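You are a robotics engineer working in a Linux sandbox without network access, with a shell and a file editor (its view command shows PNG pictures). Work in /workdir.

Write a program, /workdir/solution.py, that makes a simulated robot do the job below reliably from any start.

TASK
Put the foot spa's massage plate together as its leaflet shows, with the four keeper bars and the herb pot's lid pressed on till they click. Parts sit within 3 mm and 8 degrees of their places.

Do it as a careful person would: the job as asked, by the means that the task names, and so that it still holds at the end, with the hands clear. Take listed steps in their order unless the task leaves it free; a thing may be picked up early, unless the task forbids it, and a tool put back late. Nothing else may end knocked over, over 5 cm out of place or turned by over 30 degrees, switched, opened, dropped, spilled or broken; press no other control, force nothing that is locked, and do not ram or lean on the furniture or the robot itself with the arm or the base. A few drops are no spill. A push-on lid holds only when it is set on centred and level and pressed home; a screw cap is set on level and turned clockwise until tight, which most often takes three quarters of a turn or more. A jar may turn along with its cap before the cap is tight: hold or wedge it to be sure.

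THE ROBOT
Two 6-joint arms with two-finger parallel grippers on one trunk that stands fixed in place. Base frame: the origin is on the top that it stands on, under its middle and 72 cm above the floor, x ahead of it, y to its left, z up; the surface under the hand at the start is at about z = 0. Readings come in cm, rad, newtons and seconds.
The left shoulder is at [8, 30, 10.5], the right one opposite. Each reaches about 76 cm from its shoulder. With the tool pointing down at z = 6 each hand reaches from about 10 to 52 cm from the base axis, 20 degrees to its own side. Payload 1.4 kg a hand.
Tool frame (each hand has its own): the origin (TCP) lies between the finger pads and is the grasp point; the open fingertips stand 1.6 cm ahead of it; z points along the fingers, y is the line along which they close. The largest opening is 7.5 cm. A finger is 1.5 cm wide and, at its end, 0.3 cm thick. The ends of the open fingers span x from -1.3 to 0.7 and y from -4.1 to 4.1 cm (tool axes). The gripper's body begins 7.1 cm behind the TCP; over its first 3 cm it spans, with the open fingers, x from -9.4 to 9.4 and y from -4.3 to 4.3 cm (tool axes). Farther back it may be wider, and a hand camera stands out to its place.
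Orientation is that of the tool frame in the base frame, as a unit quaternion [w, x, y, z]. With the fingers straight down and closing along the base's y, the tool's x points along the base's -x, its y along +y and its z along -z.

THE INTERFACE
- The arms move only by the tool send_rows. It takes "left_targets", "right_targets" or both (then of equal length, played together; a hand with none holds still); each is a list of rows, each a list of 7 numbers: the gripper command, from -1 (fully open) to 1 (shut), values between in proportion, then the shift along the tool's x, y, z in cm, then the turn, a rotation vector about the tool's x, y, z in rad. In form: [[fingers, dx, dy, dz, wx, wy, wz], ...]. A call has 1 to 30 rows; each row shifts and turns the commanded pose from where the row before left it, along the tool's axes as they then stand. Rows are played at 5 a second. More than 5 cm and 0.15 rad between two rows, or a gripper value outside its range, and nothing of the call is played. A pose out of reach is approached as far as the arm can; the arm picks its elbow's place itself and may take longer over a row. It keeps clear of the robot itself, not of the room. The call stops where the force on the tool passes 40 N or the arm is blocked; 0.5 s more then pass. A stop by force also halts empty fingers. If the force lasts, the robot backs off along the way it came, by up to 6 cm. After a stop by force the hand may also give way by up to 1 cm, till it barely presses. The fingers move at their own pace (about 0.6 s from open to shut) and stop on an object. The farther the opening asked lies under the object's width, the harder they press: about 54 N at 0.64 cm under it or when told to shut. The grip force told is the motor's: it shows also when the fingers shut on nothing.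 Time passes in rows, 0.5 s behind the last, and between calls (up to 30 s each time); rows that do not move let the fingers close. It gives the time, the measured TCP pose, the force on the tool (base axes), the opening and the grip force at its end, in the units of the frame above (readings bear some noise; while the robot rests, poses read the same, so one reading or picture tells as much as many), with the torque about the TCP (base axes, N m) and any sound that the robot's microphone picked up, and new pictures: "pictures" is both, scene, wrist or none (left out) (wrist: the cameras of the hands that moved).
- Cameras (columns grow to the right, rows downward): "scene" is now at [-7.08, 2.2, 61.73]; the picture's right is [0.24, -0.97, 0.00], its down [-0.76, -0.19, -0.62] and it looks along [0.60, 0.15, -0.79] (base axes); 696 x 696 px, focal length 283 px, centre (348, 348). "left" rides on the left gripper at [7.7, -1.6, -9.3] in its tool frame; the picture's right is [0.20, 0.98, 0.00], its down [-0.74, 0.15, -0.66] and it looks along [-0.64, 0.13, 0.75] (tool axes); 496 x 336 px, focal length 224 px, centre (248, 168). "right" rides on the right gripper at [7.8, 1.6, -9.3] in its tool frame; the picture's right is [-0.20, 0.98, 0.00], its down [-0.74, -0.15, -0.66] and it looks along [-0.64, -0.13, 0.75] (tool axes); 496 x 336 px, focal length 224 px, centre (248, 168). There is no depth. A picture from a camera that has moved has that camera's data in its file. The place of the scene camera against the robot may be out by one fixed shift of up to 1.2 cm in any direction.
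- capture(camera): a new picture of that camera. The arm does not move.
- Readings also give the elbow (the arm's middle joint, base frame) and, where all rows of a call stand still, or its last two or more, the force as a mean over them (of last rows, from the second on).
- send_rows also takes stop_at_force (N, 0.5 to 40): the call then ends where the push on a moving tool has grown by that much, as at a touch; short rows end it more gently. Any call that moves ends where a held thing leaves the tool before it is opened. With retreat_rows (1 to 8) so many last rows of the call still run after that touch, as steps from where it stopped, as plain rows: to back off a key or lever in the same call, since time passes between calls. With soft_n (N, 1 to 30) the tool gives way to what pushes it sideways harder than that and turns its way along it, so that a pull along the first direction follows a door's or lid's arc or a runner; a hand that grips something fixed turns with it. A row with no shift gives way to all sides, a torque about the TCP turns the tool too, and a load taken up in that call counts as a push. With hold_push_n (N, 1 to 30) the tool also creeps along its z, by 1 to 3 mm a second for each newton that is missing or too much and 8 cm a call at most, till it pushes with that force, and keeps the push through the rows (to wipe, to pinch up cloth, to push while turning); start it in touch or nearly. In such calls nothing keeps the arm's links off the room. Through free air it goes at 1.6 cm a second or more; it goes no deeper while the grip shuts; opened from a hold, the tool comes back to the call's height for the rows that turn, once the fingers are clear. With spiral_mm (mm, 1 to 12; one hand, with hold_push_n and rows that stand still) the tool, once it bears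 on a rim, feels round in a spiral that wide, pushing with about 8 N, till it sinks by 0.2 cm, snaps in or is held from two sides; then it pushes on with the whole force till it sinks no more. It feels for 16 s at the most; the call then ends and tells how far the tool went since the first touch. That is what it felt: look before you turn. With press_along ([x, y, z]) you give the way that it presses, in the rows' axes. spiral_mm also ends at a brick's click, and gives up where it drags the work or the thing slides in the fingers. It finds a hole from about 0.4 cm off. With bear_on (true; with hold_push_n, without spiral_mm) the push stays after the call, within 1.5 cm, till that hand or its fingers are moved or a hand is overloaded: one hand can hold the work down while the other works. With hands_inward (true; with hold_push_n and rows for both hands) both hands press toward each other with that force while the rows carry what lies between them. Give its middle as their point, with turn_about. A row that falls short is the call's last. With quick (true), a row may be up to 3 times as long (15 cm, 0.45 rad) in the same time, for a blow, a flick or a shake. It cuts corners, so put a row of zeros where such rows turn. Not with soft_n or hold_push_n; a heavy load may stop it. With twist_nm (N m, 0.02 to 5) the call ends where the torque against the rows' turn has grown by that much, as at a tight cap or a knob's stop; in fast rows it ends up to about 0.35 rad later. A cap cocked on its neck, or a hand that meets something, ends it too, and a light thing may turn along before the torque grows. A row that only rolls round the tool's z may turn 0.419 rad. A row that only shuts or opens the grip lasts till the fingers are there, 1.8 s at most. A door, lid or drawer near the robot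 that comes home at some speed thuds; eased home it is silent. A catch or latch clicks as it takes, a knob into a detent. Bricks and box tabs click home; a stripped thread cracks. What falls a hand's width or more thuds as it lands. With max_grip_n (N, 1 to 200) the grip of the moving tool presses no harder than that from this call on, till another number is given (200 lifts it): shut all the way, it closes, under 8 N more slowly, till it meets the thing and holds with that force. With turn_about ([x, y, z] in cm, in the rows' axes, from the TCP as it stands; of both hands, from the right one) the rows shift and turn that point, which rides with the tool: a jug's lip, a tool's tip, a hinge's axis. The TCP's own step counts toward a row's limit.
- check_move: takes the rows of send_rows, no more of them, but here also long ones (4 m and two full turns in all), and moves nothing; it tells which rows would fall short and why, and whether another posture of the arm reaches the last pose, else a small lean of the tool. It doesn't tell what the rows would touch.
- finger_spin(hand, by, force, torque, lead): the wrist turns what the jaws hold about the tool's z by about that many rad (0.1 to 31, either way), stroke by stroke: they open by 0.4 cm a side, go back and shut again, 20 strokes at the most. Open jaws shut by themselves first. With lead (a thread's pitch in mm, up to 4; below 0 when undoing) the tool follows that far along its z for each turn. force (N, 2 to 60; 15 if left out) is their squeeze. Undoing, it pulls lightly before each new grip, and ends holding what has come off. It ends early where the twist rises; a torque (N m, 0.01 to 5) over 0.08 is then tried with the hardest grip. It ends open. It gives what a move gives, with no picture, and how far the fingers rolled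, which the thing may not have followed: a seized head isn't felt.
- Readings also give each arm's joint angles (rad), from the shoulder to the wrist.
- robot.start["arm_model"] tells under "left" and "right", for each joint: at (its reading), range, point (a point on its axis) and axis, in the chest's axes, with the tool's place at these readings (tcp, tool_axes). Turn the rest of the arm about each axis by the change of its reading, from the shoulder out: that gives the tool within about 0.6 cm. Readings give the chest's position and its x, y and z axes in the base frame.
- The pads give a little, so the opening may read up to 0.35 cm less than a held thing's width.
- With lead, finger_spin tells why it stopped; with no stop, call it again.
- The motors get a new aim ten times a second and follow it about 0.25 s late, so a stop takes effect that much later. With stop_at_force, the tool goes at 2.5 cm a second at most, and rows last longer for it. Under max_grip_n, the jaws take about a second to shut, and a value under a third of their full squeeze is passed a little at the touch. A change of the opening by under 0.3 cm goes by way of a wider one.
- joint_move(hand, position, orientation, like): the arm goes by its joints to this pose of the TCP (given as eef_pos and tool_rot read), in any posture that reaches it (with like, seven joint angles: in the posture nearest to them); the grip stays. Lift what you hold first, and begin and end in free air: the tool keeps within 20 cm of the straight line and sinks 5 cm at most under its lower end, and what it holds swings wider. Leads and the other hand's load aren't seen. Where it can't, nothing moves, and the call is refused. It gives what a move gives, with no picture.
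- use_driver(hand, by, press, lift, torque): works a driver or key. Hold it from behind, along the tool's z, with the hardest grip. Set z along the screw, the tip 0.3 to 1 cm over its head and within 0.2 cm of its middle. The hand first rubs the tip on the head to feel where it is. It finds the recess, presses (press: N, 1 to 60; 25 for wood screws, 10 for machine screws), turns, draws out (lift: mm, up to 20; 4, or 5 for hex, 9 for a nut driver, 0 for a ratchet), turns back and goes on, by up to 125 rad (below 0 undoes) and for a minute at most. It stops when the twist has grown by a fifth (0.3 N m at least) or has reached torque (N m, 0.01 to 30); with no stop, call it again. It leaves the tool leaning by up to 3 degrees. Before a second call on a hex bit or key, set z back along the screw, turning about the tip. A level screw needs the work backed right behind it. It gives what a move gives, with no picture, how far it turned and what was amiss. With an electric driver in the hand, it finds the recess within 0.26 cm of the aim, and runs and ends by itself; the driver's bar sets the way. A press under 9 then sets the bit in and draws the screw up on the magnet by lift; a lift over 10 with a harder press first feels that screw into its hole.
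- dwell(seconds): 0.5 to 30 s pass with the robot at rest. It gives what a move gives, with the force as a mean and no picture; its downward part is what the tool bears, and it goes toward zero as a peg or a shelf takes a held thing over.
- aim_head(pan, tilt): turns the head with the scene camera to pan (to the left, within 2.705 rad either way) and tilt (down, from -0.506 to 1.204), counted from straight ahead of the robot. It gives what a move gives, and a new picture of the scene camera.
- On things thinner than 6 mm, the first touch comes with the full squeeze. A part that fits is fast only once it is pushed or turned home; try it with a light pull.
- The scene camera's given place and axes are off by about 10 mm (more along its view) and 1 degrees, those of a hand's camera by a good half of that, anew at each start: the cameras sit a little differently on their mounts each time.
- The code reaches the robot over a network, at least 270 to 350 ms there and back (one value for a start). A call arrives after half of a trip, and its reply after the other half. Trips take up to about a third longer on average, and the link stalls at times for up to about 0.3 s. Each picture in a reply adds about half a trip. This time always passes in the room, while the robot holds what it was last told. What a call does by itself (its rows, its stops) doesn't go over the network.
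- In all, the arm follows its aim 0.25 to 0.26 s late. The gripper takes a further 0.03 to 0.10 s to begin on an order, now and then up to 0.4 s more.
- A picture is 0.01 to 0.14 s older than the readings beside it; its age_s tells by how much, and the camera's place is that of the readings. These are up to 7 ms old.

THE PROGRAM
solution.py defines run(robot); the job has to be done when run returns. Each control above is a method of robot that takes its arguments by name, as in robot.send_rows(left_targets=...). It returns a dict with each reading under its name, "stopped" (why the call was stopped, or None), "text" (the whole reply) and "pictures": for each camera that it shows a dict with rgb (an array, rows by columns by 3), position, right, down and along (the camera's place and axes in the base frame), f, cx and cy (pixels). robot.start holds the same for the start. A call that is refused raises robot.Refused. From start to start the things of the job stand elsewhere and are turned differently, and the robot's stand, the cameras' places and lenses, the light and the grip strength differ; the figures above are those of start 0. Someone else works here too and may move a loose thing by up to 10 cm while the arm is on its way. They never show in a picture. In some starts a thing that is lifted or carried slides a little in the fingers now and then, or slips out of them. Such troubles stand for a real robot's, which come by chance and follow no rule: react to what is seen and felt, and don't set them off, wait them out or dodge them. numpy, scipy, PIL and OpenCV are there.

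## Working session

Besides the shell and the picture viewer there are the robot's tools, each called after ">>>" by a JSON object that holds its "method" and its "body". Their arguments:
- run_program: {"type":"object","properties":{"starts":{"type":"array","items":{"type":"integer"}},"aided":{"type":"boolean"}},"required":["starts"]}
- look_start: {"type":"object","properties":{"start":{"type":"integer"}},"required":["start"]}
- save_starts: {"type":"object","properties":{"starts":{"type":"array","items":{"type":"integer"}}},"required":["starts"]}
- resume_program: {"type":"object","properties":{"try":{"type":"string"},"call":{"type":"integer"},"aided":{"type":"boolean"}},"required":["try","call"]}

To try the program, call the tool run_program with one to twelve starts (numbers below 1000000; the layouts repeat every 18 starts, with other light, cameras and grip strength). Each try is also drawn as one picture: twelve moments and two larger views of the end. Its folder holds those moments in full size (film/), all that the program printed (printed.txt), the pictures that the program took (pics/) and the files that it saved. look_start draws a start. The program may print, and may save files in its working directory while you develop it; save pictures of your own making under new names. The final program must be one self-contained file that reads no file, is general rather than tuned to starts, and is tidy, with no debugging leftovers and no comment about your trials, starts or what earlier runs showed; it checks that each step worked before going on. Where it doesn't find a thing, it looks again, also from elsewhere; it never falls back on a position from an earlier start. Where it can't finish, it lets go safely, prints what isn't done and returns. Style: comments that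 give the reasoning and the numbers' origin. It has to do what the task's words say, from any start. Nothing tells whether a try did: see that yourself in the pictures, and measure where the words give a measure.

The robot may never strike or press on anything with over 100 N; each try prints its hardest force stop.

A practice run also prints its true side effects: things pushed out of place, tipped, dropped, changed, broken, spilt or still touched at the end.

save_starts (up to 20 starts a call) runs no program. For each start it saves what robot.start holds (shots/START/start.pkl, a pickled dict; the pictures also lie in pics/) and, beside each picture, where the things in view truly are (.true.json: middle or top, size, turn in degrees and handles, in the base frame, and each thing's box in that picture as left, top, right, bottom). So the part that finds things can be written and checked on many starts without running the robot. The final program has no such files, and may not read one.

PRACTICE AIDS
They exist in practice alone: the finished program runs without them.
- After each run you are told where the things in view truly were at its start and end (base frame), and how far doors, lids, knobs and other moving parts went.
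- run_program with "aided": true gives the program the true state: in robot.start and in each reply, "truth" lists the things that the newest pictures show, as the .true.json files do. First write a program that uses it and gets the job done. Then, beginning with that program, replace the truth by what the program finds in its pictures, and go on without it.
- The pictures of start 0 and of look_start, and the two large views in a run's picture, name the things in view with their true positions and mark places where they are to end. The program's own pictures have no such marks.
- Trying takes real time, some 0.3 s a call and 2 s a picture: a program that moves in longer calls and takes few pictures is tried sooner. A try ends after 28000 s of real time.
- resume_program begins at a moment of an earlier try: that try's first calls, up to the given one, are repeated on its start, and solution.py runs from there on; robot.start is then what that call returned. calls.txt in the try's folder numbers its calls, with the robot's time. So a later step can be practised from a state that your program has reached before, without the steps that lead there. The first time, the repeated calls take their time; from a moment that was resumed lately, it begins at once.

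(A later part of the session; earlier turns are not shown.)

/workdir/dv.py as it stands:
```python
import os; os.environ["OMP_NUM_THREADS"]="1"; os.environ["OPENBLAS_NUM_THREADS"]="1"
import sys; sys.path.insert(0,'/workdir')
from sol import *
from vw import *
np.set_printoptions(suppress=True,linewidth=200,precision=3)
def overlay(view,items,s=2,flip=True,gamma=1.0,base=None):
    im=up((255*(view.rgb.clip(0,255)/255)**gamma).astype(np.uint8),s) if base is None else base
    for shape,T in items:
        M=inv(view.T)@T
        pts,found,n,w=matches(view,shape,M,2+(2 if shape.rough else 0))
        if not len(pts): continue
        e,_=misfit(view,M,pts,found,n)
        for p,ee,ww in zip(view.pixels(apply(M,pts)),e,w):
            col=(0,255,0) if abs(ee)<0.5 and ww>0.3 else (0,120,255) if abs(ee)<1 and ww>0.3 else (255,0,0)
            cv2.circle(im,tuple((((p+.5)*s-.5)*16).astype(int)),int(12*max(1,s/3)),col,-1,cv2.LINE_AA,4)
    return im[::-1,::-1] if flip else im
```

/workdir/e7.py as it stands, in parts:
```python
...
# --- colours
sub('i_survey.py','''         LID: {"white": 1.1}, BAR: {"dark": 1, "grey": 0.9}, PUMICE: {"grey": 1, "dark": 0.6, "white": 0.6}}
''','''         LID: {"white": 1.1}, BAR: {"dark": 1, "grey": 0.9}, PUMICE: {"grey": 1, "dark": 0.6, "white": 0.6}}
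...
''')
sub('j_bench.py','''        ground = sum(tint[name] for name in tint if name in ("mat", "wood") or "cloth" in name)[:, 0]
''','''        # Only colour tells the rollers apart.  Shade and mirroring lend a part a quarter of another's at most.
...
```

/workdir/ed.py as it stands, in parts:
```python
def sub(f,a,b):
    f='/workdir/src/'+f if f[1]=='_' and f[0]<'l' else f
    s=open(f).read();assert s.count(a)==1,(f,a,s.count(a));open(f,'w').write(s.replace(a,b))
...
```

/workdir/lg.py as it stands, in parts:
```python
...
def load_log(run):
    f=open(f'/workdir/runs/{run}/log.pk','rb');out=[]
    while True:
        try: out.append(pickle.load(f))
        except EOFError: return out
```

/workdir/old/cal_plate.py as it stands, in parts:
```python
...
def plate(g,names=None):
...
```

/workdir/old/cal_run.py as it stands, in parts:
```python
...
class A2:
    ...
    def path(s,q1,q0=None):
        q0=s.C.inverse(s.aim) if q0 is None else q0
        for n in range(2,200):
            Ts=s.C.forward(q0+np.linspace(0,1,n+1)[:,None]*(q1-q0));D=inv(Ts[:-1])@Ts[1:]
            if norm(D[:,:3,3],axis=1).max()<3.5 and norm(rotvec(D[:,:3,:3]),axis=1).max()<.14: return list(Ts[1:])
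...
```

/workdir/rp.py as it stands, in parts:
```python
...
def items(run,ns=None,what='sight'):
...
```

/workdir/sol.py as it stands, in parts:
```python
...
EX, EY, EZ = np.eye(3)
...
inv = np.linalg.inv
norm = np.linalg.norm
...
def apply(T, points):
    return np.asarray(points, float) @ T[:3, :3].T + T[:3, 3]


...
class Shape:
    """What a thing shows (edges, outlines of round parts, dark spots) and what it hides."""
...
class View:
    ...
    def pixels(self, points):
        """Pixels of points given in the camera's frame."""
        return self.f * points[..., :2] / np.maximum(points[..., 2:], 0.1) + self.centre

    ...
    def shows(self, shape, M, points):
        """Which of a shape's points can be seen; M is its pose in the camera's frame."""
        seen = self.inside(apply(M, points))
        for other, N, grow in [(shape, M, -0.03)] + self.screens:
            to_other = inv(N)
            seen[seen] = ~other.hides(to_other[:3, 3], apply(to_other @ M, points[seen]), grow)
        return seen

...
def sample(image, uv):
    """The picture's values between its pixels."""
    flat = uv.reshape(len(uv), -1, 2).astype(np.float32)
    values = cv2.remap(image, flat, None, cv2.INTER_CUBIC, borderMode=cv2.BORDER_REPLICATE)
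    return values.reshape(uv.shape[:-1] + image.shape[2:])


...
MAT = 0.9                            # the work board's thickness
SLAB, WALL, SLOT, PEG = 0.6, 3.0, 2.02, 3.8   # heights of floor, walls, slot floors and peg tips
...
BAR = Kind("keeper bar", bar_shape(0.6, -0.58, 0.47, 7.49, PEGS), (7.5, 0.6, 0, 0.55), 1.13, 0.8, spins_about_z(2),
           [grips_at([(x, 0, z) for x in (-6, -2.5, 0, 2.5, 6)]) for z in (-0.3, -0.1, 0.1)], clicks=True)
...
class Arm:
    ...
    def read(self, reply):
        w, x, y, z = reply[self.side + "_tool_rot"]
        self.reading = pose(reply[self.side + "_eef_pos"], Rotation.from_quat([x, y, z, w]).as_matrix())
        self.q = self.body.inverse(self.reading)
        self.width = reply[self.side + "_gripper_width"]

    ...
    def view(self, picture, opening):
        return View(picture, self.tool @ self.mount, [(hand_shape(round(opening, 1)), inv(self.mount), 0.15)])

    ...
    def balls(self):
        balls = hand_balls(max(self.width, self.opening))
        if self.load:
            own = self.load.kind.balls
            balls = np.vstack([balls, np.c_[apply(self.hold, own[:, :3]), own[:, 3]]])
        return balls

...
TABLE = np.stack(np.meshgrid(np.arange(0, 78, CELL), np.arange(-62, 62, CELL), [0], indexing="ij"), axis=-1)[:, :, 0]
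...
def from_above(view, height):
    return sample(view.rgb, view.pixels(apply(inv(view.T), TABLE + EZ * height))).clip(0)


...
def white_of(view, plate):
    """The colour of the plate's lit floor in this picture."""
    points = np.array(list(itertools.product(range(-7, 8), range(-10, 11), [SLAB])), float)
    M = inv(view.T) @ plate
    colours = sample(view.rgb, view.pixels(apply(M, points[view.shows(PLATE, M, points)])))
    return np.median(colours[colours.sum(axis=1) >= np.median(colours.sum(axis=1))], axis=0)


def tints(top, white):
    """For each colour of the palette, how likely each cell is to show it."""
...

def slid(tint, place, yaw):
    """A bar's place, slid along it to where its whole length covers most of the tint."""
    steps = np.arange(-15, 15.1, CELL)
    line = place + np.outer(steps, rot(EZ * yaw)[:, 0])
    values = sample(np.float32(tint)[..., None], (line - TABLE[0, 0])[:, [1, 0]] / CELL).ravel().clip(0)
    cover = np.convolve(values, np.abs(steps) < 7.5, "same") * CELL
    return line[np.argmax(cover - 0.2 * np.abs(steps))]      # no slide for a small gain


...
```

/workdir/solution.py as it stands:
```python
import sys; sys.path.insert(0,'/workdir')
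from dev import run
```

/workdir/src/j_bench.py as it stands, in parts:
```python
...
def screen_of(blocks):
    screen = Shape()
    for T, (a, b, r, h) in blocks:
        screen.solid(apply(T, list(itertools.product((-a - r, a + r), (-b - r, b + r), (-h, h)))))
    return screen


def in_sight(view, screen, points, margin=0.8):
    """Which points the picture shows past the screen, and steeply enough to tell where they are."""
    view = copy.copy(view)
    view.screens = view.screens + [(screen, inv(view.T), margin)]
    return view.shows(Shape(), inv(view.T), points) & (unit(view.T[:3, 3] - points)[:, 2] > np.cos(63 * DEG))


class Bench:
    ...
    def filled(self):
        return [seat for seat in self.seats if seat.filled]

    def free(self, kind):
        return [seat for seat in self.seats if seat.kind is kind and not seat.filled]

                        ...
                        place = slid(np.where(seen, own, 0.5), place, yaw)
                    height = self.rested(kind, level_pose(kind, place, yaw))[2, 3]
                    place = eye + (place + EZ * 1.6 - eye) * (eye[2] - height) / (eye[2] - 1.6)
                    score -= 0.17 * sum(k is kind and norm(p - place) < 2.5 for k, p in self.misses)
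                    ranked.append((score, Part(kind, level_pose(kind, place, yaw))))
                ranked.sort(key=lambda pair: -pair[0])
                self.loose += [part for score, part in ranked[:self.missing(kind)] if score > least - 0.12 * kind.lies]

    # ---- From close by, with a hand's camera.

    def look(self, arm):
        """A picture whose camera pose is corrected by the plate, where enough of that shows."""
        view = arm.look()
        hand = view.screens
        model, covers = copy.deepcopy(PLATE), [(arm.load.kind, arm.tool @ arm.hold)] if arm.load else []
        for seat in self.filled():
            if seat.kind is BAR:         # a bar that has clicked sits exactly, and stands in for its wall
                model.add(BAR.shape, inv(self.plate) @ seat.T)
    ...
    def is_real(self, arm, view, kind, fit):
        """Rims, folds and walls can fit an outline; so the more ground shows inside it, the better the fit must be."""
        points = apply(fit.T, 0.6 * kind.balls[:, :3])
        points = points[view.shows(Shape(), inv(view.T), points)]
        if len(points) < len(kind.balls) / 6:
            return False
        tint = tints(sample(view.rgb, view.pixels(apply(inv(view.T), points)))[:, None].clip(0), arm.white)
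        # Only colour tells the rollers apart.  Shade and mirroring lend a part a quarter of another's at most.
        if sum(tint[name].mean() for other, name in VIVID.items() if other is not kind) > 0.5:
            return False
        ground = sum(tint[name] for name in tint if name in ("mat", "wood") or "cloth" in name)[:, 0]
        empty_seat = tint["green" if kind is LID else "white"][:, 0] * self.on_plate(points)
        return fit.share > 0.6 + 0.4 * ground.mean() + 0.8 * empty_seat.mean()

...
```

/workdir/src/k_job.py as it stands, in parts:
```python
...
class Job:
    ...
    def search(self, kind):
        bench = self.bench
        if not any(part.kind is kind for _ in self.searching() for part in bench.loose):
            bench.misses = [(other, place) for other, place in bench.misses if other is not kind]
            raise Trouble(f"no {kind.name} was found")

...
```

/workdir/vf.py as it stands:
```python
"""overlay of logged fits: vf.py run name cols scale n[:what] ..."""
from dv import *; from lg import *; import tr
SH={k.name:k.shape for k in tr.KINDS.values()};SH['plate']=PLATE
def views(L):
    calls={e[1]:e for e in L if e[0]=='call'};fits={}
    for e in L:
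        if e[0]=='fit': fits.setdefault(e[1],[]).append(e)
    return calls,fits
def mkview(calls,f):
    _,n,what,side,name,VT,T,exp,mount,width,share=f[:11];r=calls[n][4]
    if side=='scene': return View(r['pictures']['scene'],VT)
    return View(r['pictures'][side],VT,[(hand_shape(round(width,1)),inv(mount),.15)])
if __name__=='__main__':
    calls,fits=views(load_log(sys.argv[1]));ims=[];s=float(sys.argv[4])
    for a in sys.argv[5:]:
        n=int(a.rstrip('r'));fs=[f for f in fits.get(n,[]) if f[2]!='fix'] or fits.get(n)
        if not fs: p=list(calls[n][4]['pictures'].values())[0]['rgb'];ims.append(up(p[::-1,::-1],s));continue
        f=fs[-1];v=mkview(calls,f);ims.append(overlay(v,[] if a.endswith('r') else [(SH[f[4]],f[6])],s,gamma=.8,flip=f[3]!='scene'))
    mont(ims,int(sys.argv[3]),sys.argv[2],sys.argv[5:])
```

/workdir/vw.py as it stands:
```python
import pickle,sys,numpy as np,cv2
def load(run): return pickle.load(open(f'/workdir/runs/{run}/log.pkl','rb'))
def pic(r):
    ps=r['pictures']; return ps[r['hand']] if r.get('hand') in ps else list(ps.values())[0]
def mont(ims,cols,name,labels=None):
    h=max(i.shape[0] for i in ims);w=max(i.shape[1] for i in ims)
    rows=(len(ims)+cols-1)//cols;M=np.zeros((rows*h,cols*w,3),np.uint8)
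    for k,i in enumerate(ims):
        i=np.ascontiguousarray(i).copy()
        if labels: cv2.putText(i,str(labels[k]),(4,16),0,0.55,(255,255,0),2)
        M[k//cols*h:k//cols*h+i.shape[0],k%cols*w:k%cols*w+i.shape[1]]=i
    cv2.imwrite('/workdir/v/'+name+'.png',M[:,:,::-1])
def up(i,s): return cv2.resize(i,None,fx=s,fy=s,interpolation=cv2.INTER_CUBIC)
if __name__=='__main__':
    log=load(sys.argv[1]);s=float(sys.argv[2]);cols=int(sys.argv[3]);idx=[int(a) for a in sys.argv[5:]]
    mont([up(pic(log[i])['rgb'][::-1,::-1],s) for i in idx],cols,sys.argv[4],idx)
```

```bash
cd /workdir && cp final_030.py solution.py; awk '/STAGED/{p=1} p' runs/034_start4003/notes.txt | grep -v -E "settled|sunk|width| fix .*\)$" | sed 's/keeper //; s/  */ /g; s/ tilt .* roll -\?[0-9]*//' | cut -c1-120 | awk '{print} /4[0-9][0-9] t.*trouble: staged/{exit}' | grep -v -E "check .*True|sight.*\(0.0 0.0 0.0 \| 0.0 0.0 0.0\)"
```

```text
==== STAGED stop after click
180 t414 >> trouble: staged
180 t414 RECOVER
 184 spot pot[31.3 -20.0 2.3] lid[15.1 -21.0 0.8] bar[13.1 -1.0 0.5] bar[22.1 -37.6 1.5] bar[27.8 2.5 1.5] bar[44.9 0.3 
184 t423 INSPECT brown roller [40.2 -26.9 3.2] filled=True
 186 check 0.79/68 (1.4 0.7 6.2 | 0.5 0.0 -0.9) NO
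 186 sight brown roller 0.86/62 (1.6 0.6 5.7 | -0.2 -0.0 -1.3)[40.4 -26.8 3.8]
186 >> seat CHANGED to filled=False
186 t431 INSPECT orange roller [45.2 -26.8 3.2] filled=True
 188 check 0.84/107 (0.6 -0.0 7.1 | -4.1 -0.0 1.0) NO
 188 sight orange roller 0.83/99 (0.4 -0.4 6.2 | -4.3 -0.0 1.0)[45.2 -26.9 3.8]
188 >> seat CHANGED to filled=False
188 t436 INSPECT teal roller [50.2 -26.8 3.2] filled=True
190 t440 INSPECT bar [45.2 -30.3 4.5] filled=False
192 >> seat CHANGED to filled=True
192 t446 INSPECT bar [45.2 -23.3 4.5] filled=False
 194 check 0.61/116 (-0.2 0.4 -1.6 | 3.4 0.3 -0.2) NO
 194 sight bar 0.84/76 NO
 196 check 0.63/104 (-1.8 0.8 -2.6 | 3.3 -0.5 0.0) NO
 196 sight bar 0.94/25 NO
 199 sight orange roller 0.66/71 (-1.5 1.8 -4.0 | -7.2 -0.4 -2.9)[45.1 -26.7 3.4]
200 t465 TAKE orange roller right [45.1 -26.7 3.4] gap 1.2 
 [204 t477.2] heard: pop
204 t477 SET_DOWN
211 t497 PRESS
211 t497 INSPECT bar [45.2 -30.3 4.5] filled=True
 213 check 0.70/128 (0.2 -1.2 -4.0 | -0.3 0.3 0.1) NO
 213 sight bar 0.93/30 NO
 216 fix r 0.62/321 NO
 216 check 0.65/126 (1.5 0.7 -2.9 | -0.1 -0.1 -0.2) NO
 216 sight bar 0.92/49 NO
216 >> seat CHANGED to filled=False
 219 sight brown roller 0.90/42 (-0.9 2.0 -2.2 | 3.4 -0.1 0.4)[40.3 -26.6 3.6]
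220 t524 TAKE brown roller right [40.3 -26.6 3.6] gap 1.2 
 226 hand 0.86/63 (-2.4 0.2 1.9 | 0.0 -0.9 -1.0)
 230 hand 0.86/63 (-0.5 -0.1 0.9 | -0.0 -0.7 -0.1)
 234 lower [40.2 -26.9 3.2] (0.4 0.5 26.6 | 0.2 -0.1 -0.2)
 lowered in 2 (-0.6 0.3 0.3 | 0.3 0.3 -0.0) [0.3, 0.5, 8.6] True
 243 sight orange roller 0.98/101 (0.1 2.5 -1.8 | -0.2 0.1 1.6)[26.1 -10.7 2.2]
244 t575 TAKE orange roller right [26.1 -10.7 2.2] gap 1.2 
 250 hand 0.88/81 (-1.0 -0.3 -0.1 | -0.0 0.1 0.0)
 253 hand 0.89/81 (-0.2 -0.0 0.3 | 0.0 -0.2 -0.2)
 255 lower [45.2 -26.8 3.2] (-0.1 -0.0 26.5 | 0.3 0.0 -0.2)
 lowered in 2 (0.1 1.1 -0.3 | 0.2 0.1 -0.1) [-3.7, -0.4, 2.8] True
 264 sight bar 0.91/105 (-4.1 1.3 0.0 | -0.2 -0.0 -0.2)[21.7 -37.5 1.5]
265 t621 TAKE bar right [21.7 -37.5 1.5] gap 1.2 at 2.5
 272 hand 0.90/75 (-0.3 -0.2 -0.0 | -0.4 0.5 -0.5)
 277 hand 0.91/75 (-0.1 -0.0 0.2 | 0.2 -0.0 0.0)
 277 lower [45.2 -30.3 4.5] (0.0 -0.3 14.6 | -0.2 -0.0 -0.2)
 [278 t650.6] heard: snap
 lowered in 1 (0.8 0.1 -0.5 | -0.1 -0.2 -0.3) [3.8, -0.3, 7.7] True
 284 sight bar 0.94/106 (-1.9 0.5 0.0 | 0.1 -0.0 -1.4)[27.7 2.6 1.5]
285 t663 TAKE bar right [27.7 2.6 1.5] gap 1.2 at 2.5
 291 hand 0.90/73 (-1.0 0.1 -0.4 | -0.1 0.1 0.2)
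 294 hand 0.90/73 (0.1 -0.0 -0.2 | -0.1 -0.1 -0.1)
 296 lower [45.2 -23.3 4.5] (0.6 0.1 15.4 | 0.0 -0.3 -0.2)
 [297 t690.2] heard: snap
 lowered in 1 (0.4 0.2 -1.4 | 0.0 -0.3 -0.3) [4.5, 0.1, 7.1] True
==== STAGED late click
 304 fix r 0.00/0 NO
 304 sight bar 0.94/128 (-1.4 0.0 0.1 | 0.1 -0.1 0.9)[13.0 -1.0 0.6]
305 t704 TAKE bar right [13.0 -1.0 0.6] gap 1.2 at -2.5
 [310 t718.7] stopped: stopped in row 18 (right hand): the held thing left the tool; the commanded pose is now the measu
310 t719 >> trouble: the bar slipped out of the fingers
310 t719 RECOVER
 314 spot pot[31.0 -20.0 2.3] lid[15.1 -21.0 0.8] bar[22.5 -14.8 1.5] bar[36.0 -6.5 1.5] pumice[23.2 -29.2 2.6] | missin
314 t728 INSPECT brown roller [40.1 -10.9 3.2] filled=True
316 t737 INSPECT orange roller [45.1 -10.8 3.2] filled=True
319 t746 INSPECT teal roller [50.1 -10.8 3.2] filled=True
322 t756 INSPECT bar [45.1 -14.3 4.5] filled=False
 324 check 0.67/128 (1.6 0.7 -2.3 | -0.6 -0.1 -0.2) NO
 324 sight bar 1.00/13 NO
 326 check 0.59/103 (-0.5 0.9 -0.7 | -0.3 1.3 0.1) NO
 326 sight bar 1.00/31 NO
326 t769 INSPECT bar [45.0 -7.3 4.5] filled=False
 328 check 0.78/113 (0.2 -0.2 -4.5 | 0.2 -1.7 -0.4) NO
 328 sight bar 0.89/66 NO
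 330 check 0.70/111 (-0.4 -0.8 -3.1 | -3.6 2.6 -0.0) NO
 330 sight bar 0.88/54 (-22.6 11.0 -0.7 | -0.1 1.1 0.2)[42.8 -6.2 4.4] NOT UPRIGHT
 333 sight bar 0.84/88 (2.3 0.2 -1.2 | -3.1 -1.0 -0.0)[43.0 -6.2 4.3] NOT UPRIGHT
334 t790 TAKE bar right [43.0 -6.2 4.3] gap 1.2 at -6.0
338 t801 >> trouble: the fingers missed the bar
338 t801 RECOVER
 342 spot pot[31.0 -20.0 2.3] lid[15.1 -21.0 0.8] bar[22.5 -14.8 1.5] bar[36.1 -6.3 1.5] pumice[23.2 -29.2 2.6] | missin
342 t812 INSPECT brown roller [40.1 -10.9 3.2] filled=True
344 t821 INSPECT orange roller [45.1 -10.8 3.2] filled=True
347 t830 INSPECT bar [45.0 -7.3 4.5] filled=False
 349 check 0.77/110 (0.2 -0.9 3.8 | 7.6 -2.3 -0.4) NO
 349 sight bar 0.90/69 NO
 351 check 0.60/112 (-3.2 -0.1 -2.6 | 2.0 1.1 -0.1) NO
 351 sight bar 0.83/64 NO
 354 sight bar 0.91/66 (-0.5 -2.1 0.0 | 0.0 -0.0 1.4)[22.4 -15.0 1.5] NOT UPRIGHT
 357 sight bar 0.85/88 (-0.8 0.4 -0.0 | -0.1 0.1 -0.1)[22.4 -15.0 1.5] NOT UPRIGHT
358 t854 TAKE bar right [22.4 -15.0 1.5] gap 1.2 at -6.0
363 t867 ROLL
 365 fix r 0.00/0 NO
 373 sight bar 0.84/108 (0.3 -5.1 -0.0 | 0.2 -0.0 0.5)[24.4 4.5 1.4] NOT UPRIGHT
 376 sight bar 0.95/128 (1.0 0.7 0.1 | -0.1 -0.1 -0.1)[24.5 4.6 1.5] NOT UPRIGHT
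377 t894 TAKE bar right [24.5 4.6 1.5] gap 1.2 at -6.0
382 t907 ROLL
 [383 t910.3] stopped: stopped in row 14 (right hand): the held thing left the tool; the commanded pose is now the measu
383 t910 >> trouble: the bar slipped out of the fingers
383 t910 RECOVER
 388 spot pot[31.3 -20.0 2.3] lid[15.1 -21.0 0.8] bar[25.1 6.8 1.5] bar[36.0 -6.5 1.5] pumice[23.2 -29.2 2.6] | missing
 392 sight bar 0.80/106 (-2.1 -2.0 -0.0 | -0.1 -0.1 -0.2)[24.9 6.6 1.4] NOT UPRIGHT
 395 sight bar 0.93/128 (-0.8 0.8 0.1 | -0.1 -0.1 0.1)[24.8 6.7 1.5] NOT UPRIGHT
396 t940 TAKE bar right [24.8 6.7 1.5] gap 1.2 at -6.0
402 t955 ROLL
 404 fix r 0.00/0 NO
 412 sight bar 0.90/70 (0.6 -3.9 0.0 | 0.3 0.0 0.1)[24.4 4.6 1.5] NOT UPRIGHT
 415 sight bar 0.97/88 (0.6 0.1 -0.0 | -0.6 0.0 0.0)[24.5 4.6 1.4] NOT UPRIGHT
416 t982 TAKE bar right [24.5 4.6 1.4] gap 1.2 at -6.0
422 t996 ROLL
 424 fix r 0.00/0 NO
 432 sight bar 0.92/108 (-1.0 -6.4 0.1 | 0.3 -0.1 -0.4)[24.2 4.4 1.5]
433 t1018 TAKE bar right [24.2 4.4 1.5] gap 1.2 at 2.5
 441 hand 0.84/73 (-1.1 -0.2 -0.1 | 0.0 1.0 -0.5)
 444 hand 0.87/75 (0.2 0.1 -0.3 | -0.7 -0.0 0.2)
==== STAGED stop before click
449 t1054 >> trouble: staged
```

```bash
cd /workdir && cat > w1.py <<'E'
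from dv import *; from lg import *
run=sys.argv[1];L=load_log(run);calls={e[1]:e for e in L if e[0]=='call'};last={}
for a in sys.argv[2:]:
  lo,hi=map(int,a.split('-'))
  for n in range(lo,hi+1):
    _,_,name,kw,r=calls[n];s='left' if 'left_targets' in kw else 'right'
    if name=='check_move': continue
    tr=[(x['name'].split()[1][:3],*x['centre'])+((x['tilt'],x['yaw']) if 'roll' not in x['name'] else ()) for x in r.get('truth') or [] if r['pictures'] and 36<x['centre'][0]<53 and 'shirt' not in x['name'] and 'board' not in x['name']]
    new=[t for t in tr if not any(t[0]==u[0] and norm(np.array(t[1:4])-u[1:4])<.15 for u in last)];last=tr or last
    print(n,len(kw.get(s+'_targets',[])),r.get(s+'_eef_pos'),r.get(s+'_gripper_width'),r.get(s+'_force'),r.get('heard') or '',*new)
E
python3 w1.py 034_start4003 174-192 444-456 | tr -d "'," ; python3 vf.py 034_start4003 w 3 1 186 192 330 333 456r 184r
```

```text
174 19 [47.88 -30.58 9.12] 1.11 [-4.3 -0.1 -2.0] 
175 1 [47.88 -30.58 9.12] 1.11 [-4.2 -0.1 -1.9]  (bro 40.3 -10.9 3.3) (bro 40.4 -26.9 3.3) (ora 45.3 -27.1 3.3) (ora 45.3 -11.1 3.3) (tea 50.3 -11.1 3.3) (tea 50.4 -27.0 3.3) (bar 45.2 -30.6 7.6 1 90.0) (pla 45.3 -19.0 2.8 0 -90.0)
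176 7 [47.71 -30.42 7.21] 1.11 [3.0 -0.5 0.8] 
177 6 [47.95 -30.5 7.16] 1.11 [3.2 -0.9 0.9] 
178 1 [47.95 -30.5 7.16] 1.11 [2.9 -0.2 0.3]  (bar 45.3 -30.5 5.5 1 90.0)
179 7 [47.87 -30.42 7.46] 1.11 [3.5 0.4 1.3] 
180 8 [47.93 -30.53 5.97] 1.11 [1.5 0.9 5.7] snap
181 4 [48.04 -30.53 5.89] 1.73 [-4.6 -0.2 -0.6] 
182 7 [48.24 -30.41 9.15] 1.73 [4.0 0.1 0.2] 
183 21 [15.24 -54.93 14.62] 1.73 [0.2 -2.7 1.0] 
184 0 None None None  (bar 45.3 -30.5 4.5 0 90.0)
185 19 [39.94 -26.64 10.91] 7.46 [-3.2 0.3 -1.4] 
186 1 [39.94 -26.65 10.92] 7.46 [-3.9 -0.4 -0.6]  (pla 45.3 -19.0 2.8 0 -90.0)
187 17 [45.57 -27.28 11.35] 7.46 [-3.8 0.2 -1.5] 
188 1 [45.58 -27.29 11.35] 7.46 [-3.1 0.0 -1.1] 
189 5 [50.59 -27.65 11.42] 7.46 [-3.8 0.1 -2.5] 
190 1 [50.6 -27.64 11.43] 7.46 [-4.1 0.7 -1.0] 
191 19 [45.33 -30.32 11.13] 7.46 [3.1 0.1 0.9] 
192 1 [45.33 -30.32 11.13] 7.46 [4.2 0.2 1.2] 
444 1 [47.62 -14.01 7.59] 1.09 [5.3 2.4 0.1]  (bar 45.2 -14.5 5.6 1 90.0) (bar 45.3 -23.5 4.5 0 90.0) (bar 36.1 -6.9 1.5 0 141.0)
445 7 [47.69 -13.87 8.18] 1.09 [1.9 1.7 1.3] 
446 6 [47.77 -13.88 7.89] 1.09 [2.4 0.6 1.3] 
447 6 [47.61 -14.04 7.49] 1.09 [4.2 0.7 1.4] 
448 7 [47.75 -13.89 7.94] 1.09 [0.8 0.1 0.2] 
449 6 [47.71 -14.06 6.84] 1.09 [-0.4 -0.2 1.3] 
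450 4 [47.7 -14.09 6.77] 1.73 [-0.8 -0.1 1.6] 
451 6 [47.84 -13.96 9.39] 1.73 [-5.2 -2.0 -0.8] 
452 28 [14.18 -55.18 15.17] 1.73 [0.8 -2.7 0.1] 
453 0 None None None  (bar 45.3 -14.5 4.6 0 89.0)
454 24 [40.16 -11.18 10.84] 7.48 [-1.5 -1.0 0.3] 
455 1 [40.16 -11.18 10.84] 7.48 [-2.1 -1.5 -0.2]  (pla 45.3 -19.0 2.8 0 -90.0)
456 30 [44.8 -10.14 10.74] 7.48 [-3.2 -1.9 -1.4] Traceback (most recent call last):
  File "/workdir/vf.py", line 17, in <module>
    if not fs: p=list(calls[n][4]['pictures'].values())[0]['rgb'];ims.append(up(p[::-1,::-1],s));continue
                 ~~~~~~~~~~~~~~~~~~~~~~~~~~~~~~~~~~~~~~^^^
IndexError: list index out of range
```

View /workdir/v/w.png

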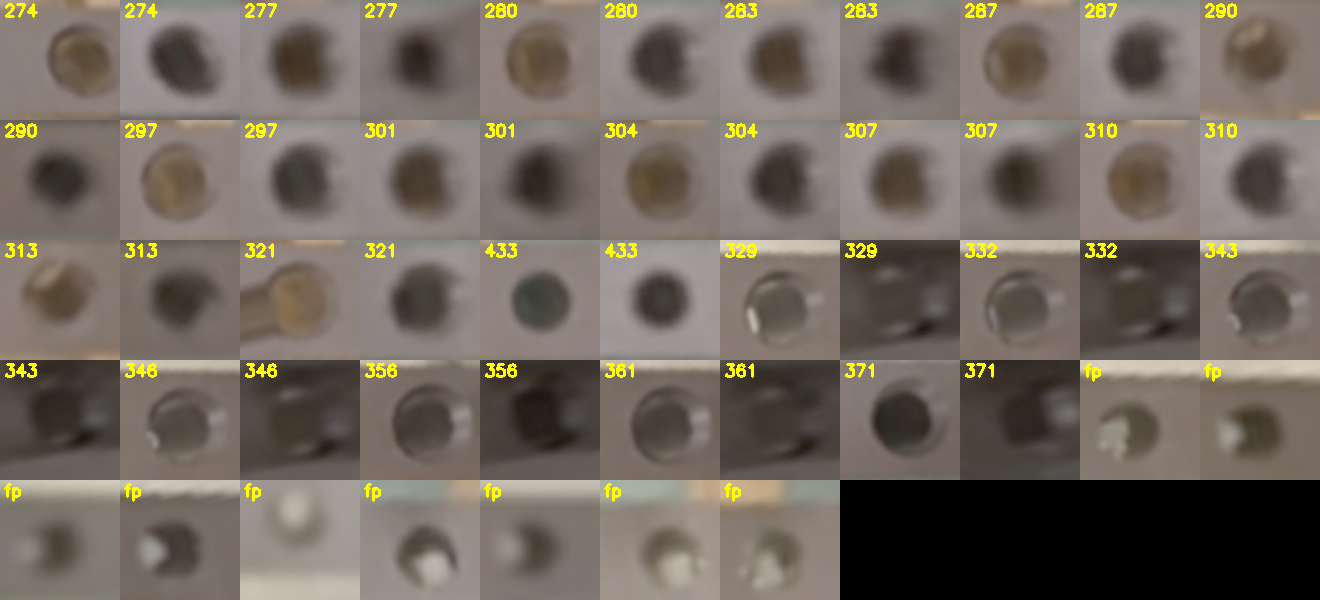

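```bash
cd /workdir && awk '/STAGED/{p=1} p' runs/034_start4009/notes.txt | grep -v -E "settled|sunk|width| fix .*\)$| hand | lower " | sed 's/keeper //; s/  */ /g; s/ tilt .* roll -\?[0-9]*//; s/pot\[[^]]*\] lid\[[^]]*\]//; s/([^)]*)//' | cut -c1-100 | awk '{print} /^52[0-9] t.*trouble/{exit}' | grep -v -E "check " | tr '\n' ';' | sed 's/; /;/g'; echo; grep -E "sight" runs/034_start4009/notes.txt | tail -14 | cut -c1-110
```

```text
==== STAGED stop after click;166 t383 >> trouble: staged;166 t383 RECOVER;170 spot  bar[34.1 -41.9 1.5] bar[20.8 -34.1 1.5] bar[22.1 -26.8 1.5] pumice[19.3 -12.3 2.6] | miss;170 t392 INSPECT brown roller [39.2 -26.4 3.2] filled=True;172 sight brown roller 0.80/58 [39.2 -26.4 3.2];172 t400 INSPECT orange roller [44.2 -26.3 3.2] filled=True;174 sight orange roller 0.73/100 [44.1 -26.0 3.4];174 >> seat CHANGED to filled=False;174 t406 INSPECT teal roller [49.2 -26.3 3.2] filled=True;176 sight teal roller 0.92/93 [49.2 -26.3 3.2];176 t410 INSPECT bar [44.2 -29.8 4.5] filled=False;178 sight bar 0.86/113 [44.2 -29.8 4.5];178 >> seat CHANGED to filled=True;178 t415 INSPECT bar [44.2 -22.8 4.5] filled=False;180 sight bar 0.97/30 NO;182 sight bar 1.00/9 NO;186 sight orange roller 0.89/82 [44.2 -26.4 3.7];187 t441 TAKE orange roller right [44.2 -26.4 3.7] gap 1.2 ;[191 t452.6] heard: pop;193 fix r 0.63/384 NO;195 fix r 0.58/372 NO;lowered in 2  [0.1, 2.1, 5.2] True;201 t478 PRESS;201 t478 INSPECT bar [44.2 -29.8 4.5] filled=True;203 sight bar 0.87/53 NO;205 sight bar 0.93/28 NO;205 >> seat CHANGED to filled=False;208 sight bar 0.92/103 [21.9 -26.7 1.5];209 t499 TAKE bar right [21.9 -26.7 1.5] gap 1.2 at 2.5;[214 t513.7] stopped: stopped in row 12 : the held thing left the tool;the commanded pose is now t;214 t514 >> trouble: the bar slipped out of the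 fingers;214 t514 RECOVER;218 spot  bar[34.1 -42.4 1.5] bar[20.8 -34.1 1.5] bar[38.1 -32.6 1.5] pumice[19.3 -12.3 2.6] | miss;218 t522 INSPECT brown roller [39.2 -26.4 3.2] filled=True;220 sight brown roller 0.81/58 [39.2 -26.4 3.2];220 t530 INSPECT orange roller [44.2 -26.3 3.2] filled=True;222 sight orange roller 0.85/96 [44.2 -26.3 3.2];222 t536 INSPECT teal roller [49.2 -26.3 3.2] filled=True;224 sight teal roller 0.91/90 [49.2 -26.1 3.2];224 t539 INSPECT bar [44.2 -29.8 4.5] filled=False;226 sight bar 0.87/43 NO;228 sight bar 0.85/83 NO;228 t555 INSPECT bar [44.2 -22.8 4.5] filled=False;231 sight bar 0.90/13 NO;233 sight bar 0.97/32 NO;233 t576 DRAG;233 t576 RECOVER;237 spot  bar[34.1 -42.4 1.5] bar[20.8 -34.1 1.5] bar[38.1 -32.6 1.5] bar[33.4 -32.5 1.5] pumice[19;237 t589 INSPECT brown roller [39.2 -26.4 3.2] filled=True;239 sight brown roller 0.81/58 [39.2 -26.4 3.2];239 t596 INSPECT orange roller [44.2 -26.3 3.2] filled=True;241 sight orange roller 0.81/96 [44.2 -26.3 3.2];241 t602 INSPECT teal roller [49.2 -26.3 3.2] filled=True;243 sight teal roller 0.93/93 [49.2 -26.3 3.2];243 t606 INSPECT bar [44.2 -29.8 4.5] filled=False;245 sight bar 0.87/71 NO;247 sight bar 1.00/63 [38.5 -31.9 2.3] NOT UPRIGHT;247 t622 INSPECT bar [44.2 -22.8 4.5] filled=False;250 sight bar 0.96/9 NO;252 sight bar 0.97/36 NO;252 t643 INSPECT bar [44.1 -13.8 4.5] filled=False;254 sight bar 0.98/11 NO;256 sight bar 1.00/22 NO;259 fix r 0.00/0 NO;259 sight bar 0.92/105 [34.1 -42.0 1.5];260 t672 TAKE bar right [34.1 -42.0 1.5] gap 1.2 at 2.4;[271 t699.1] heard: snap;lowered in 1  [3.5, 0.8, 3.3] True;277 fix r 0.62/129 NO;277 sight bar 0.47/33 NO;277 t711 >> trouble: the bar is not where it was seen;277 t711 RECOVER;281 spot  bar[20.8 -34.1 1.5] bar[38.1 -32.7 1.5] pumice[19.3 -12.3 2.6] | missing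 bar;284 sight bar 0.87/102 [20.3 -33.8 1.4];285 t728 TAKE bar right [20.3 -33.8 1.4] gap 1.2 at 6.0;290 t742 SET_DOWN;292 fix r 0.00/0 NO;300 fix r 0.00/0 NO;300 sight bar 0.95/106 [25.4 -42.4 1.5];301 t764 TAKE bar right [25.4 -42.4 1.5] gap 1.2 at 2.4;[312 t791.6] heard: snap;lowered in 1  [0.5, -0.3, 1.9] True;==== STAGED late click;319 sight bar 0.96/88 [38.2 -32.3 1.5] NOT UPRIGHT;320 t803 TAKE bar right [38.2 -32.3 1.5] gap 1.2 at -6.0;325 t818 ROLL;327 fix r 0.00/0 NO;335 sight bar 0.85/104 [23.2 4.6 1.5] NOT UPRIGHT;338 fix r 0.62/221 NO;338 sight bar 0.92/128 [23.1 4.6 1.5] NOT UPRIGHT;339 t847 TAKE bar right [23.1 4.6 1.5] gap 1.2 at -6.0;344 t861 ROLL;346 fix r 0.00/0 NO;354 sight bar 0.96/64 [23.3 4.9 1.5] NOT UPRIGHT;357 fix r 0.58/215 NO;357 sight bar 0.93/88 [23.2 4.9 1.4] NOT UPRIGHT;358 t888 TAKE bar right [23.2 4.9 1.4] gap 1.2 at -6.0;363 t901 ROLL;365 fix r 0.00/0 NO;373 sight bar 0.99/104 [23.4 4.7 1.5];374 t923 TAKE bar right [23.4 4.7 1.5] gap 1.2 at 2.4;==== STAGED stop before click;386 t951 >> trouble: staged;386 t951 RECOVER;390 spot  pumice[19.3 -12.3 2.6] | missing bar;390 t961 INSPECT brown roller [39.0 -10.4 3.2] filled=True;392 sight brown roller 0.81/45 NO;394 sight brown roller 0.78/49 [39.2 -10.2 3.1];394 >> seat CHANGED to filled=False;394 t978 INSPECT orange roller [44.0 -10.3 3.2] filled=True;396 fix r 0.62/385 NO;396 sight orange roller 0.84/99 [44.0 -10.3 3.2];396 t984 INSPECT teal roller [49.0 -10.3 3.2] filled=True;399 sight teal roller 0.84/109 [49.0 -10.3 3.2];399 t994 INSPECT bar [44.1 -13.8 4.5] filled=False;401 sight bar 0.88/125 [44.1 -13.8 4.5];401 >> seat CHANGED to filled=True;401 t997 INSPECT bar [44.0 -6.8 4.5] filled=False;404 sight bar 0.88/51 NO;406 sight bar 0.88/55 [43.1 -5.7 4.4] NOT UPRIGHT;406 t1019 PRESS;406 t1019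 INSPECT bar [44.1 -13.8 4.5] filled=True;408 sight bar 0.92/128 [44.1 -13.8 4.5];[411 t1034.2] heard: snap;lowered in 1  [0.1, -1.4, 6.3] True;415 sight bar 0.87/88 [41.6 -5.7 4.2] NOT UPRIGHT;416 t1044 TAKE bar right [41.6 -5.7 4.2] gap 1.2 at -6.0;420 t1055 >> trouble: the fingers missed the bar;420 t1055 RECOVER;424 spot brown[39.8 -10.1 2.4]  pumice[19.3 -12.3 2.6] | missing bar;424 t1066 INSPECT brown roller [39.0 -10.4 3.2] filled=False;426 sight brown roller 0.87/50 [39.0 -10.1 3.0];429 sight brown roller 0.64/64 NO;429 t1082 >> trouble: the brown roller is not where it was seen;429 t1082 RECOVER;433 spot brown[39.8 -10.1 2.4]  pumice[19.3 -12.3 2.6] | missing bar;433 t1092 INSPECT brown roller [39.0 -10.4 3.2] filled=False;435 sight brown roller 0.85/48 [39.0 -10.1 3.0];439 sight brown roller 0.88/40 [39.0 -10.2 3.9];442 sight brown roller 0.70/64 [39.9 -11.7 4.7];443 t1123 TAKE brown roller right [39.9 -11.7 4.7] gap 1.2 ;446 t1134 >> trouble: the fingers missed the brown roller;446 t1134 RECOVER;450 spot brown[39.8 -10.1 2.4]  pumice[19.3 -12.3 2.6] | missing bar;450 t1144 INSPECT brown roller [39.0 -10.4 3.2] filled=False;452 sight brown roller 0.89/53 [39.0 -10.1 3.0];457 sight brown roller 0.97/38 [39.0 -10.4 3.4];==== STAGED roll;458 t1175 SEARCH;460 spot | missing bar;463 spot bar[37.6 -38.1 1.5] | missing;466 sight bar 0.56/88 NO;466 t1201 >> trouble: the bar is not where it was seen;466 t1201 RECOVER;470 spot  pumice[19.3 -12.3 2.6] | missing bar;470 t1212 SEARCH;472 spot | missing bar;475 spot | missing bar;478 fix r 0.00/0 NO;478 spot | missing bar;482 fix r 0.00/0 NO;482 spot | missing bar;486 spot | missing bar;490 fix l 0.00/0 NO;490 spot | missing bar;494 fix r 0.00/0 NO;494 spot | missing bar;498 spot | missing bar;501 fix l 0.00/0 NO;501 spot |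 missing bar;505 fix r 0.00/0 NO;505 spot | missing bar;509 fix r 0.00/0 NO;509 spot | missing bar;514 spot | missing bar;514 t1343 >> trouble: no bar was found;514 t1343 RECOVER;519 spot  pumice[19.3 -12.3 2.6] | missing bar;519 t1356 SEARCH;521 spot | missing bar;524 spot bar[37.6 -38.1 1.5] | missing;527 sight bar 0.58/86 NO;527 t1383 >> trouble: the bar is not where it was seen;
   439 sight brown roller 0.88/40 (0.3 -0.5 9.7 | -10.1 0.1 -4.3)[39.0 -10.2 3.9]
   442 sight brown roller 0.70/64 (8.7 -15.4 7.7 | 15.1 -0.4 3.8)[39.9 -11.7 4.7]
   452 sight brown roller 0.89/53 (0.0 2.7 -1.9 | 8.0 0.1 -1.9)[39.0 -10.1 3.0]
   457 sight brown roller 0.97/38 (-0.4 -2.5 3.8 | -11.5 0.0 1.7)[39.0 -10.4 3.4]
   466 sight keeper bar 0.56/88 NO
   527 sight keeper bar 0.58/86 NO
   588 sight keeper bar 0.68/79 NO
   649 sight keeper bar 0.65/77 NO
   709 sight keeper bar 0.45/77 NO
   711 sight keeper bar 0.46/113 NO
   771 sight keeper bar 0.54/88 NO
   773 sight keeper bar 0.42/117 NO
   833 sight keeper bar 0.50/76 NO
   835 sight keeper bar 0.46/85 NO
```

```bash
cd /workdir && python3 w1.py 034_start4009 186-247 | grep "(" | tr -d "'," | sed 's/^\([0-9]*\) [^(]*/\1 /' | cut -c1-200; python3 vf.py 034_start4009 w 3 1 193r 203 406 415 466 527r && python3 vf.py 034_start4003 w2 3 1 186 330 333 && python3 -c "
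from PIL import Image
a,b=Image.open('v/w.png'),Image.open('v/w2.png');c=Image.new('RGB',(a.width,a.height+b.height));c.paste(a,(0,0));c.paste(b,(0,a.height));c.save('v/w3.png')"
```

```text
186 (bro 40.4 -10.9 3.3) (bro 40.3 -26.9 3.3) (ora 45.3 -27.1 3.3) (ora 45.3 -11.1 3.3) (tea 50.3 -11.1 3.3) (tea 50.4 -26.9 3.3) (bar 45.3 -30.5 4.5 0 -90.0) (pla 45.3 -19.0 2.8 0 -90.0)
193 (ora 45.4 -27.1 7.6) (bar 39.2 -32.6 2.0 105 80.0)
195 (ora 45.3 -27.0 5.7)
201 (ora 45.4 -27.0 3.3)
218 (bar 38.6 -28.7 4.7 26 92.0)
220 (pla 45.3 -19.0 2.8 0 -90.0)
239 (pla 45.3 -19.0 2.8 0 -90.0)
```

View /workdir/v/w3.png

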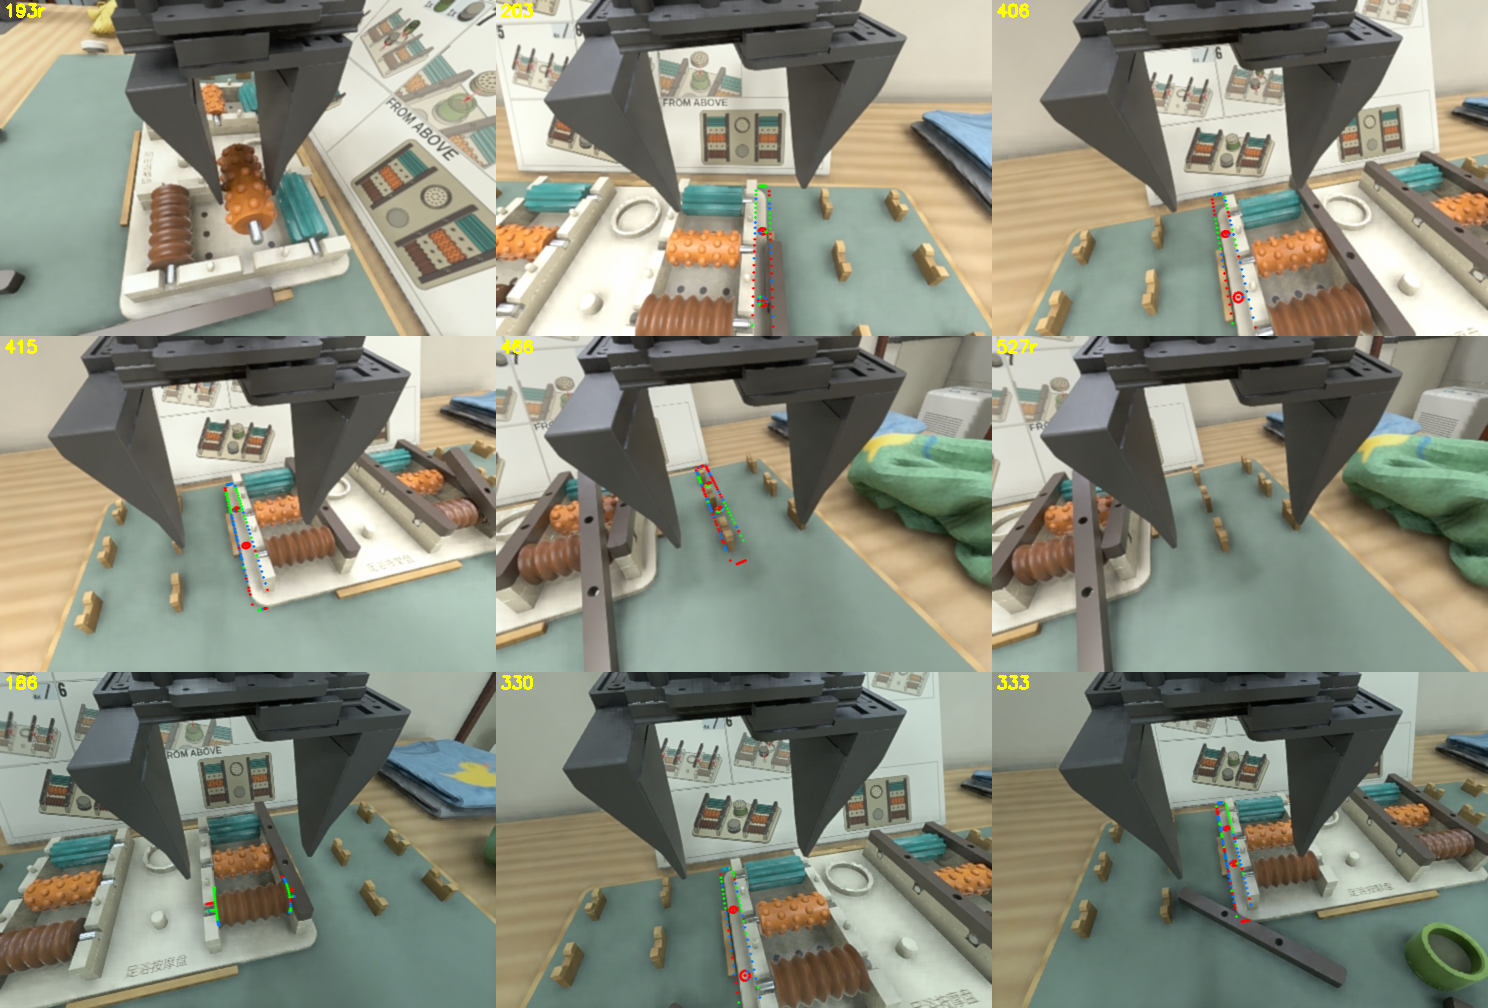

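```bash
cd /workdir && cat > w8.py <<'E'
from dv import *; from lg import *; from vf import views,mkview; import glob,pickle,re
rows=[]
for d in sorted(glob.glob('runs/*/log.pk')):
    run=d.split('/')[1]
    try: calls,fits=views(load_log(run))
    except Exception: continue
    white={};notes=open(f'runs/{run}/notes.txt').read() if os.path.exists(f'runs/{run}/notes.txt') else ''
    for n,fs in fits.items():
        for f in fs:
            if len(f)<11 or f[3] not in calls[n][4]['pictures']: continue
            if f[2]=='fix' and f[3] not in white and f[10]>.65: white[f[3]]=white_of(mkview(calls,f),f[6])
            if f[4]=='keeper bar' and f[2] in('sight','check') and f[10]>.6 and f[3] in white:
                t=[x for x in calls[n][4].get('truth') or [] if x['name']=='keeper bar']
                real=any(norm(np.array(x['centre'])-f[6][:3,3])<2.8 for x in t);v=mkview(calls,f)
                p=apply(f[6],.6*BAR.balls[:,:3]);p=p[v.shows(Shape(),inv(v.T),p)]
                if len(p)<len(BAR.balls)/6: continue
                c=sample(v.rgb,v.pixels(apply(inv(v.T),p)))[:,None].clip(0);tint=tints(c,white[f[3]]);log=np.log(c[:,0]/white[f[3]]+.03)
                ok=not re.search(rf' {n} {f[2]}.*NO$',notes,re.M)
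                rows.append((real,ok,run,n,f[2],f[6][2,3],np.median(log[:,0]-log[:,1]),np.median(log[:,2]-log[:,1]),np.median(log.mean(1)),np.median(log[:,0]+log[:,2]-2*log[:,1]),tint['dark'].mean(),tint['grey'].mean()))
np.set_printoptions(linewidth=150,suppress=True)
for real in(True,False):
  for hi in(False,True):
    a=np.array([r[6:] for r in rows if r[0]==real and (r[5]>2.5)==hi and (r[1] or not real)])
    if len(a): print('real',real,'high',hi,len(a));print(np.percentile(a,[0,2,50,90,100],axis=0).T.round(2))
for r in rows:
    if r[1] and not r[0]: print(r[2:5],np.round(r[5:],2))
E
sed -i '1s/^/import os;/' w8.py; time python3 w8.py
```

```text
real True high False 157
[[-0.03 -0.    0.07  0.1   0.14]
 [-0.05 -0.04  0.01  0.09  0.16]
 [-1.3  -1.25 -0.92 -0.63 -0.21]
 [ 0.06  0.06  0.09  0.13  0.15]
 [ 0.02  0.03  0.61  0.95  0.98]
 [ 0.01  0.02  0.36  0.84  0.95]]
real True high True 45
[[ 0.01  0.01  0.06  0.09  0.1 ]
 [-0.02 -0.01  0.04  0.06  0.08]
 [-1.19 -1.17 -0.89 -0.66 -0.43]
 [ 0.06  0.06  0.09  0.11  0.12]
 [ 0.03  0.03  0.43  0.91  0.95]
 [ 0.03  0.06  0.54  0.86  0.92]]
real False high False 20
[[-0.14 -0.14  0.    0.02  0.03]
 [-0.04 -0.04 -0.01  0.    0.03]
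 [-1.   -0.97 -0.17 -0.01  0.02]
 [-0.17 -0.17 -0.    0.01  0.02]
 [ 0.02  0.02  0.05  0.1   0.13]
 [ 0.02  0.02  0.27  0.34  0.55]]
real False high True 36
[[-0.01 -0.01  0.01  0.02  0.03]
 [-0.06 -0.06 -0.01  0.    0.03]
 [-0.64 -0.57 -0.09 -0.02  0.16]
 [-0.04 -0.04  0.    0.01  0.01]
 [ 0.01  0.01  0.05  0.1   0.42]
 [ 0.14  0.17  0.27  0.5   0.71]]
('034_start4003', 330, 'sight') [ 4.38  0.01 -0.04 -0.47 -0.03  0.12  0.68]
('034_start4003', 333, 'sight') [ 4.26  0.02 -0.06 -0.47 -0.04  0.16  0.46]
('034_start4009', 406, 'sight') [ 4.4   0.02 -0.04 -0.41 -0.02  0.09  0.62]
('034_start4009', 415, 'sight') [ 4.17  0.03 -0.05 -0.34 -0.02  0.07  0.33]
real	0m3.760s
user	0m1.713s
sys	0m0.895s
```

```bash
cd /workdir && cat > e9.py <<'E'
from ed import *
B='j_bench.py'
sub('i_survey.py','''def slid(tint, place, yaw):''','''def purplish(colours, white):
    """In shade or sheen a bar has a purple cast of 6 to 15 %; the mat and the plate's shadows have under 3."""
    return np.log(colours / white + 0.03) @ (1, -2, 1) > 0.04


def slid(tint, place, yaw):''')
sub(B,"""        tint = tints(sample(view.rgb, view.pixels(apply(inv(view.T), points)))[:, None].clip(0), arm.white)
""","""        colours = sample(view.rgb, view.pixels(apply(inv(view.T), points)))[:, None].clip(0)
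        if kind is BAR and fit.T[2, 3] > MAT + SLAB + 1 and purplish(colours, arm.white).mean() < 0.5:
            return False
        tint = tints(colours, arm.white)
""")
sub(B,'''    # ---- From close by, with a hand's camera.
''','''    def spot_on_top(self, view, white):
        """Adds a bar that lies on the fitted parts; only a hand's camera can tell it from their shadows."""
        height = self.free(BAR)[0].T[2, 3] + 0.5
        top = from_above(view, height)
        tint = tints(top, white)
        seen = norm((TABLE - self.plate[:3, 3])[..., :2], axis=2) < 22
        known = [thing for thing in self.loose + self.filled() if thing.kind is BAR]
        seen[seen] = in_sight(view, screen_of([(bar.T, BAR.size) for bar in known]), TABLE[seen] + EZ * height, 0.3)
        own = seen * (tint["dark"] + tint["grey"]) * purplish(top, white)
        return own, seen, height

    # ---- From close by, with a hand's camera.
''')
E
python3 e9.py; grep -n "^MAT\|^SLAB\|^WALL" sol.py; grep -n "^MAT\|SLAB =\|SLAB," sol.py | head -3; python3 build.py; cat > w9.py <<'E'
from dv import *; from lg import *; from vf import views,mkview
def setup(run):
    calls,fits=views(load_log(run));white={}
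    for n,fs in fits.items():
        for f in fs:
            if f[2]=='fix' and f[3] not in white and f[10]>.65: white[f[3]]=white_of(mkview(calls,f),f[6]);P=f[7]
    return calls,fits,white,P
def scene(S,n):
    calls,fits,white,P=S;f=[f for f in fits[n] if f[2]=='fix'][0];v=mkview(calls,f)
    if f[10]>.6: v.T=P@inv(f[6])@v.T
    v.fixed=True;b=Bench(P);t=calls[n][4]['truth'];pl=[x for x in t if x['name']=='massage plate']
    if not pl: return None
    o=np.array(pl[0]['centre'])*[1,1,0]+[0,0,.9];bars=[apply(P,np.array(x['centre'])-o) for x in t if x['name']=='keeper bar']
    for s in b.seats: s.filled=s.kind.lies or s.kind is BAR and any(norm(p-s.T[:3,3])<.5 for p in bars)
    return b,v,white[f[3]],bars,f
E
```

```text
408:MAT = 0.9                            # the work board's thickness
409:SLAB, WALL, SLOT, PEG = 0.6, 3.0, 2.02, 3.8   # heights of floor, walls, slot floors and peg tips
410:WALLS, LANES, SLOTS, PEGS = (-11.5, -4.5, 4.5, 11.5), (-8, 8), (-5, 0, 5), (-2.5, 2.5)
408:MAT = 0.9                            # the work board's thickness
409:SLAB, WALL, SLOT, PEG = 0.6, 3.0, 2.02, 3.8   # heights of floor, walls, slot floors and peg tips
421:            s.solid([(x, y + side, z) for side in (-0.5, 0.5) for z, more in ((WALL, 0), (WALL - 0.2, 0.2), (SLAB, 0.2))
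```

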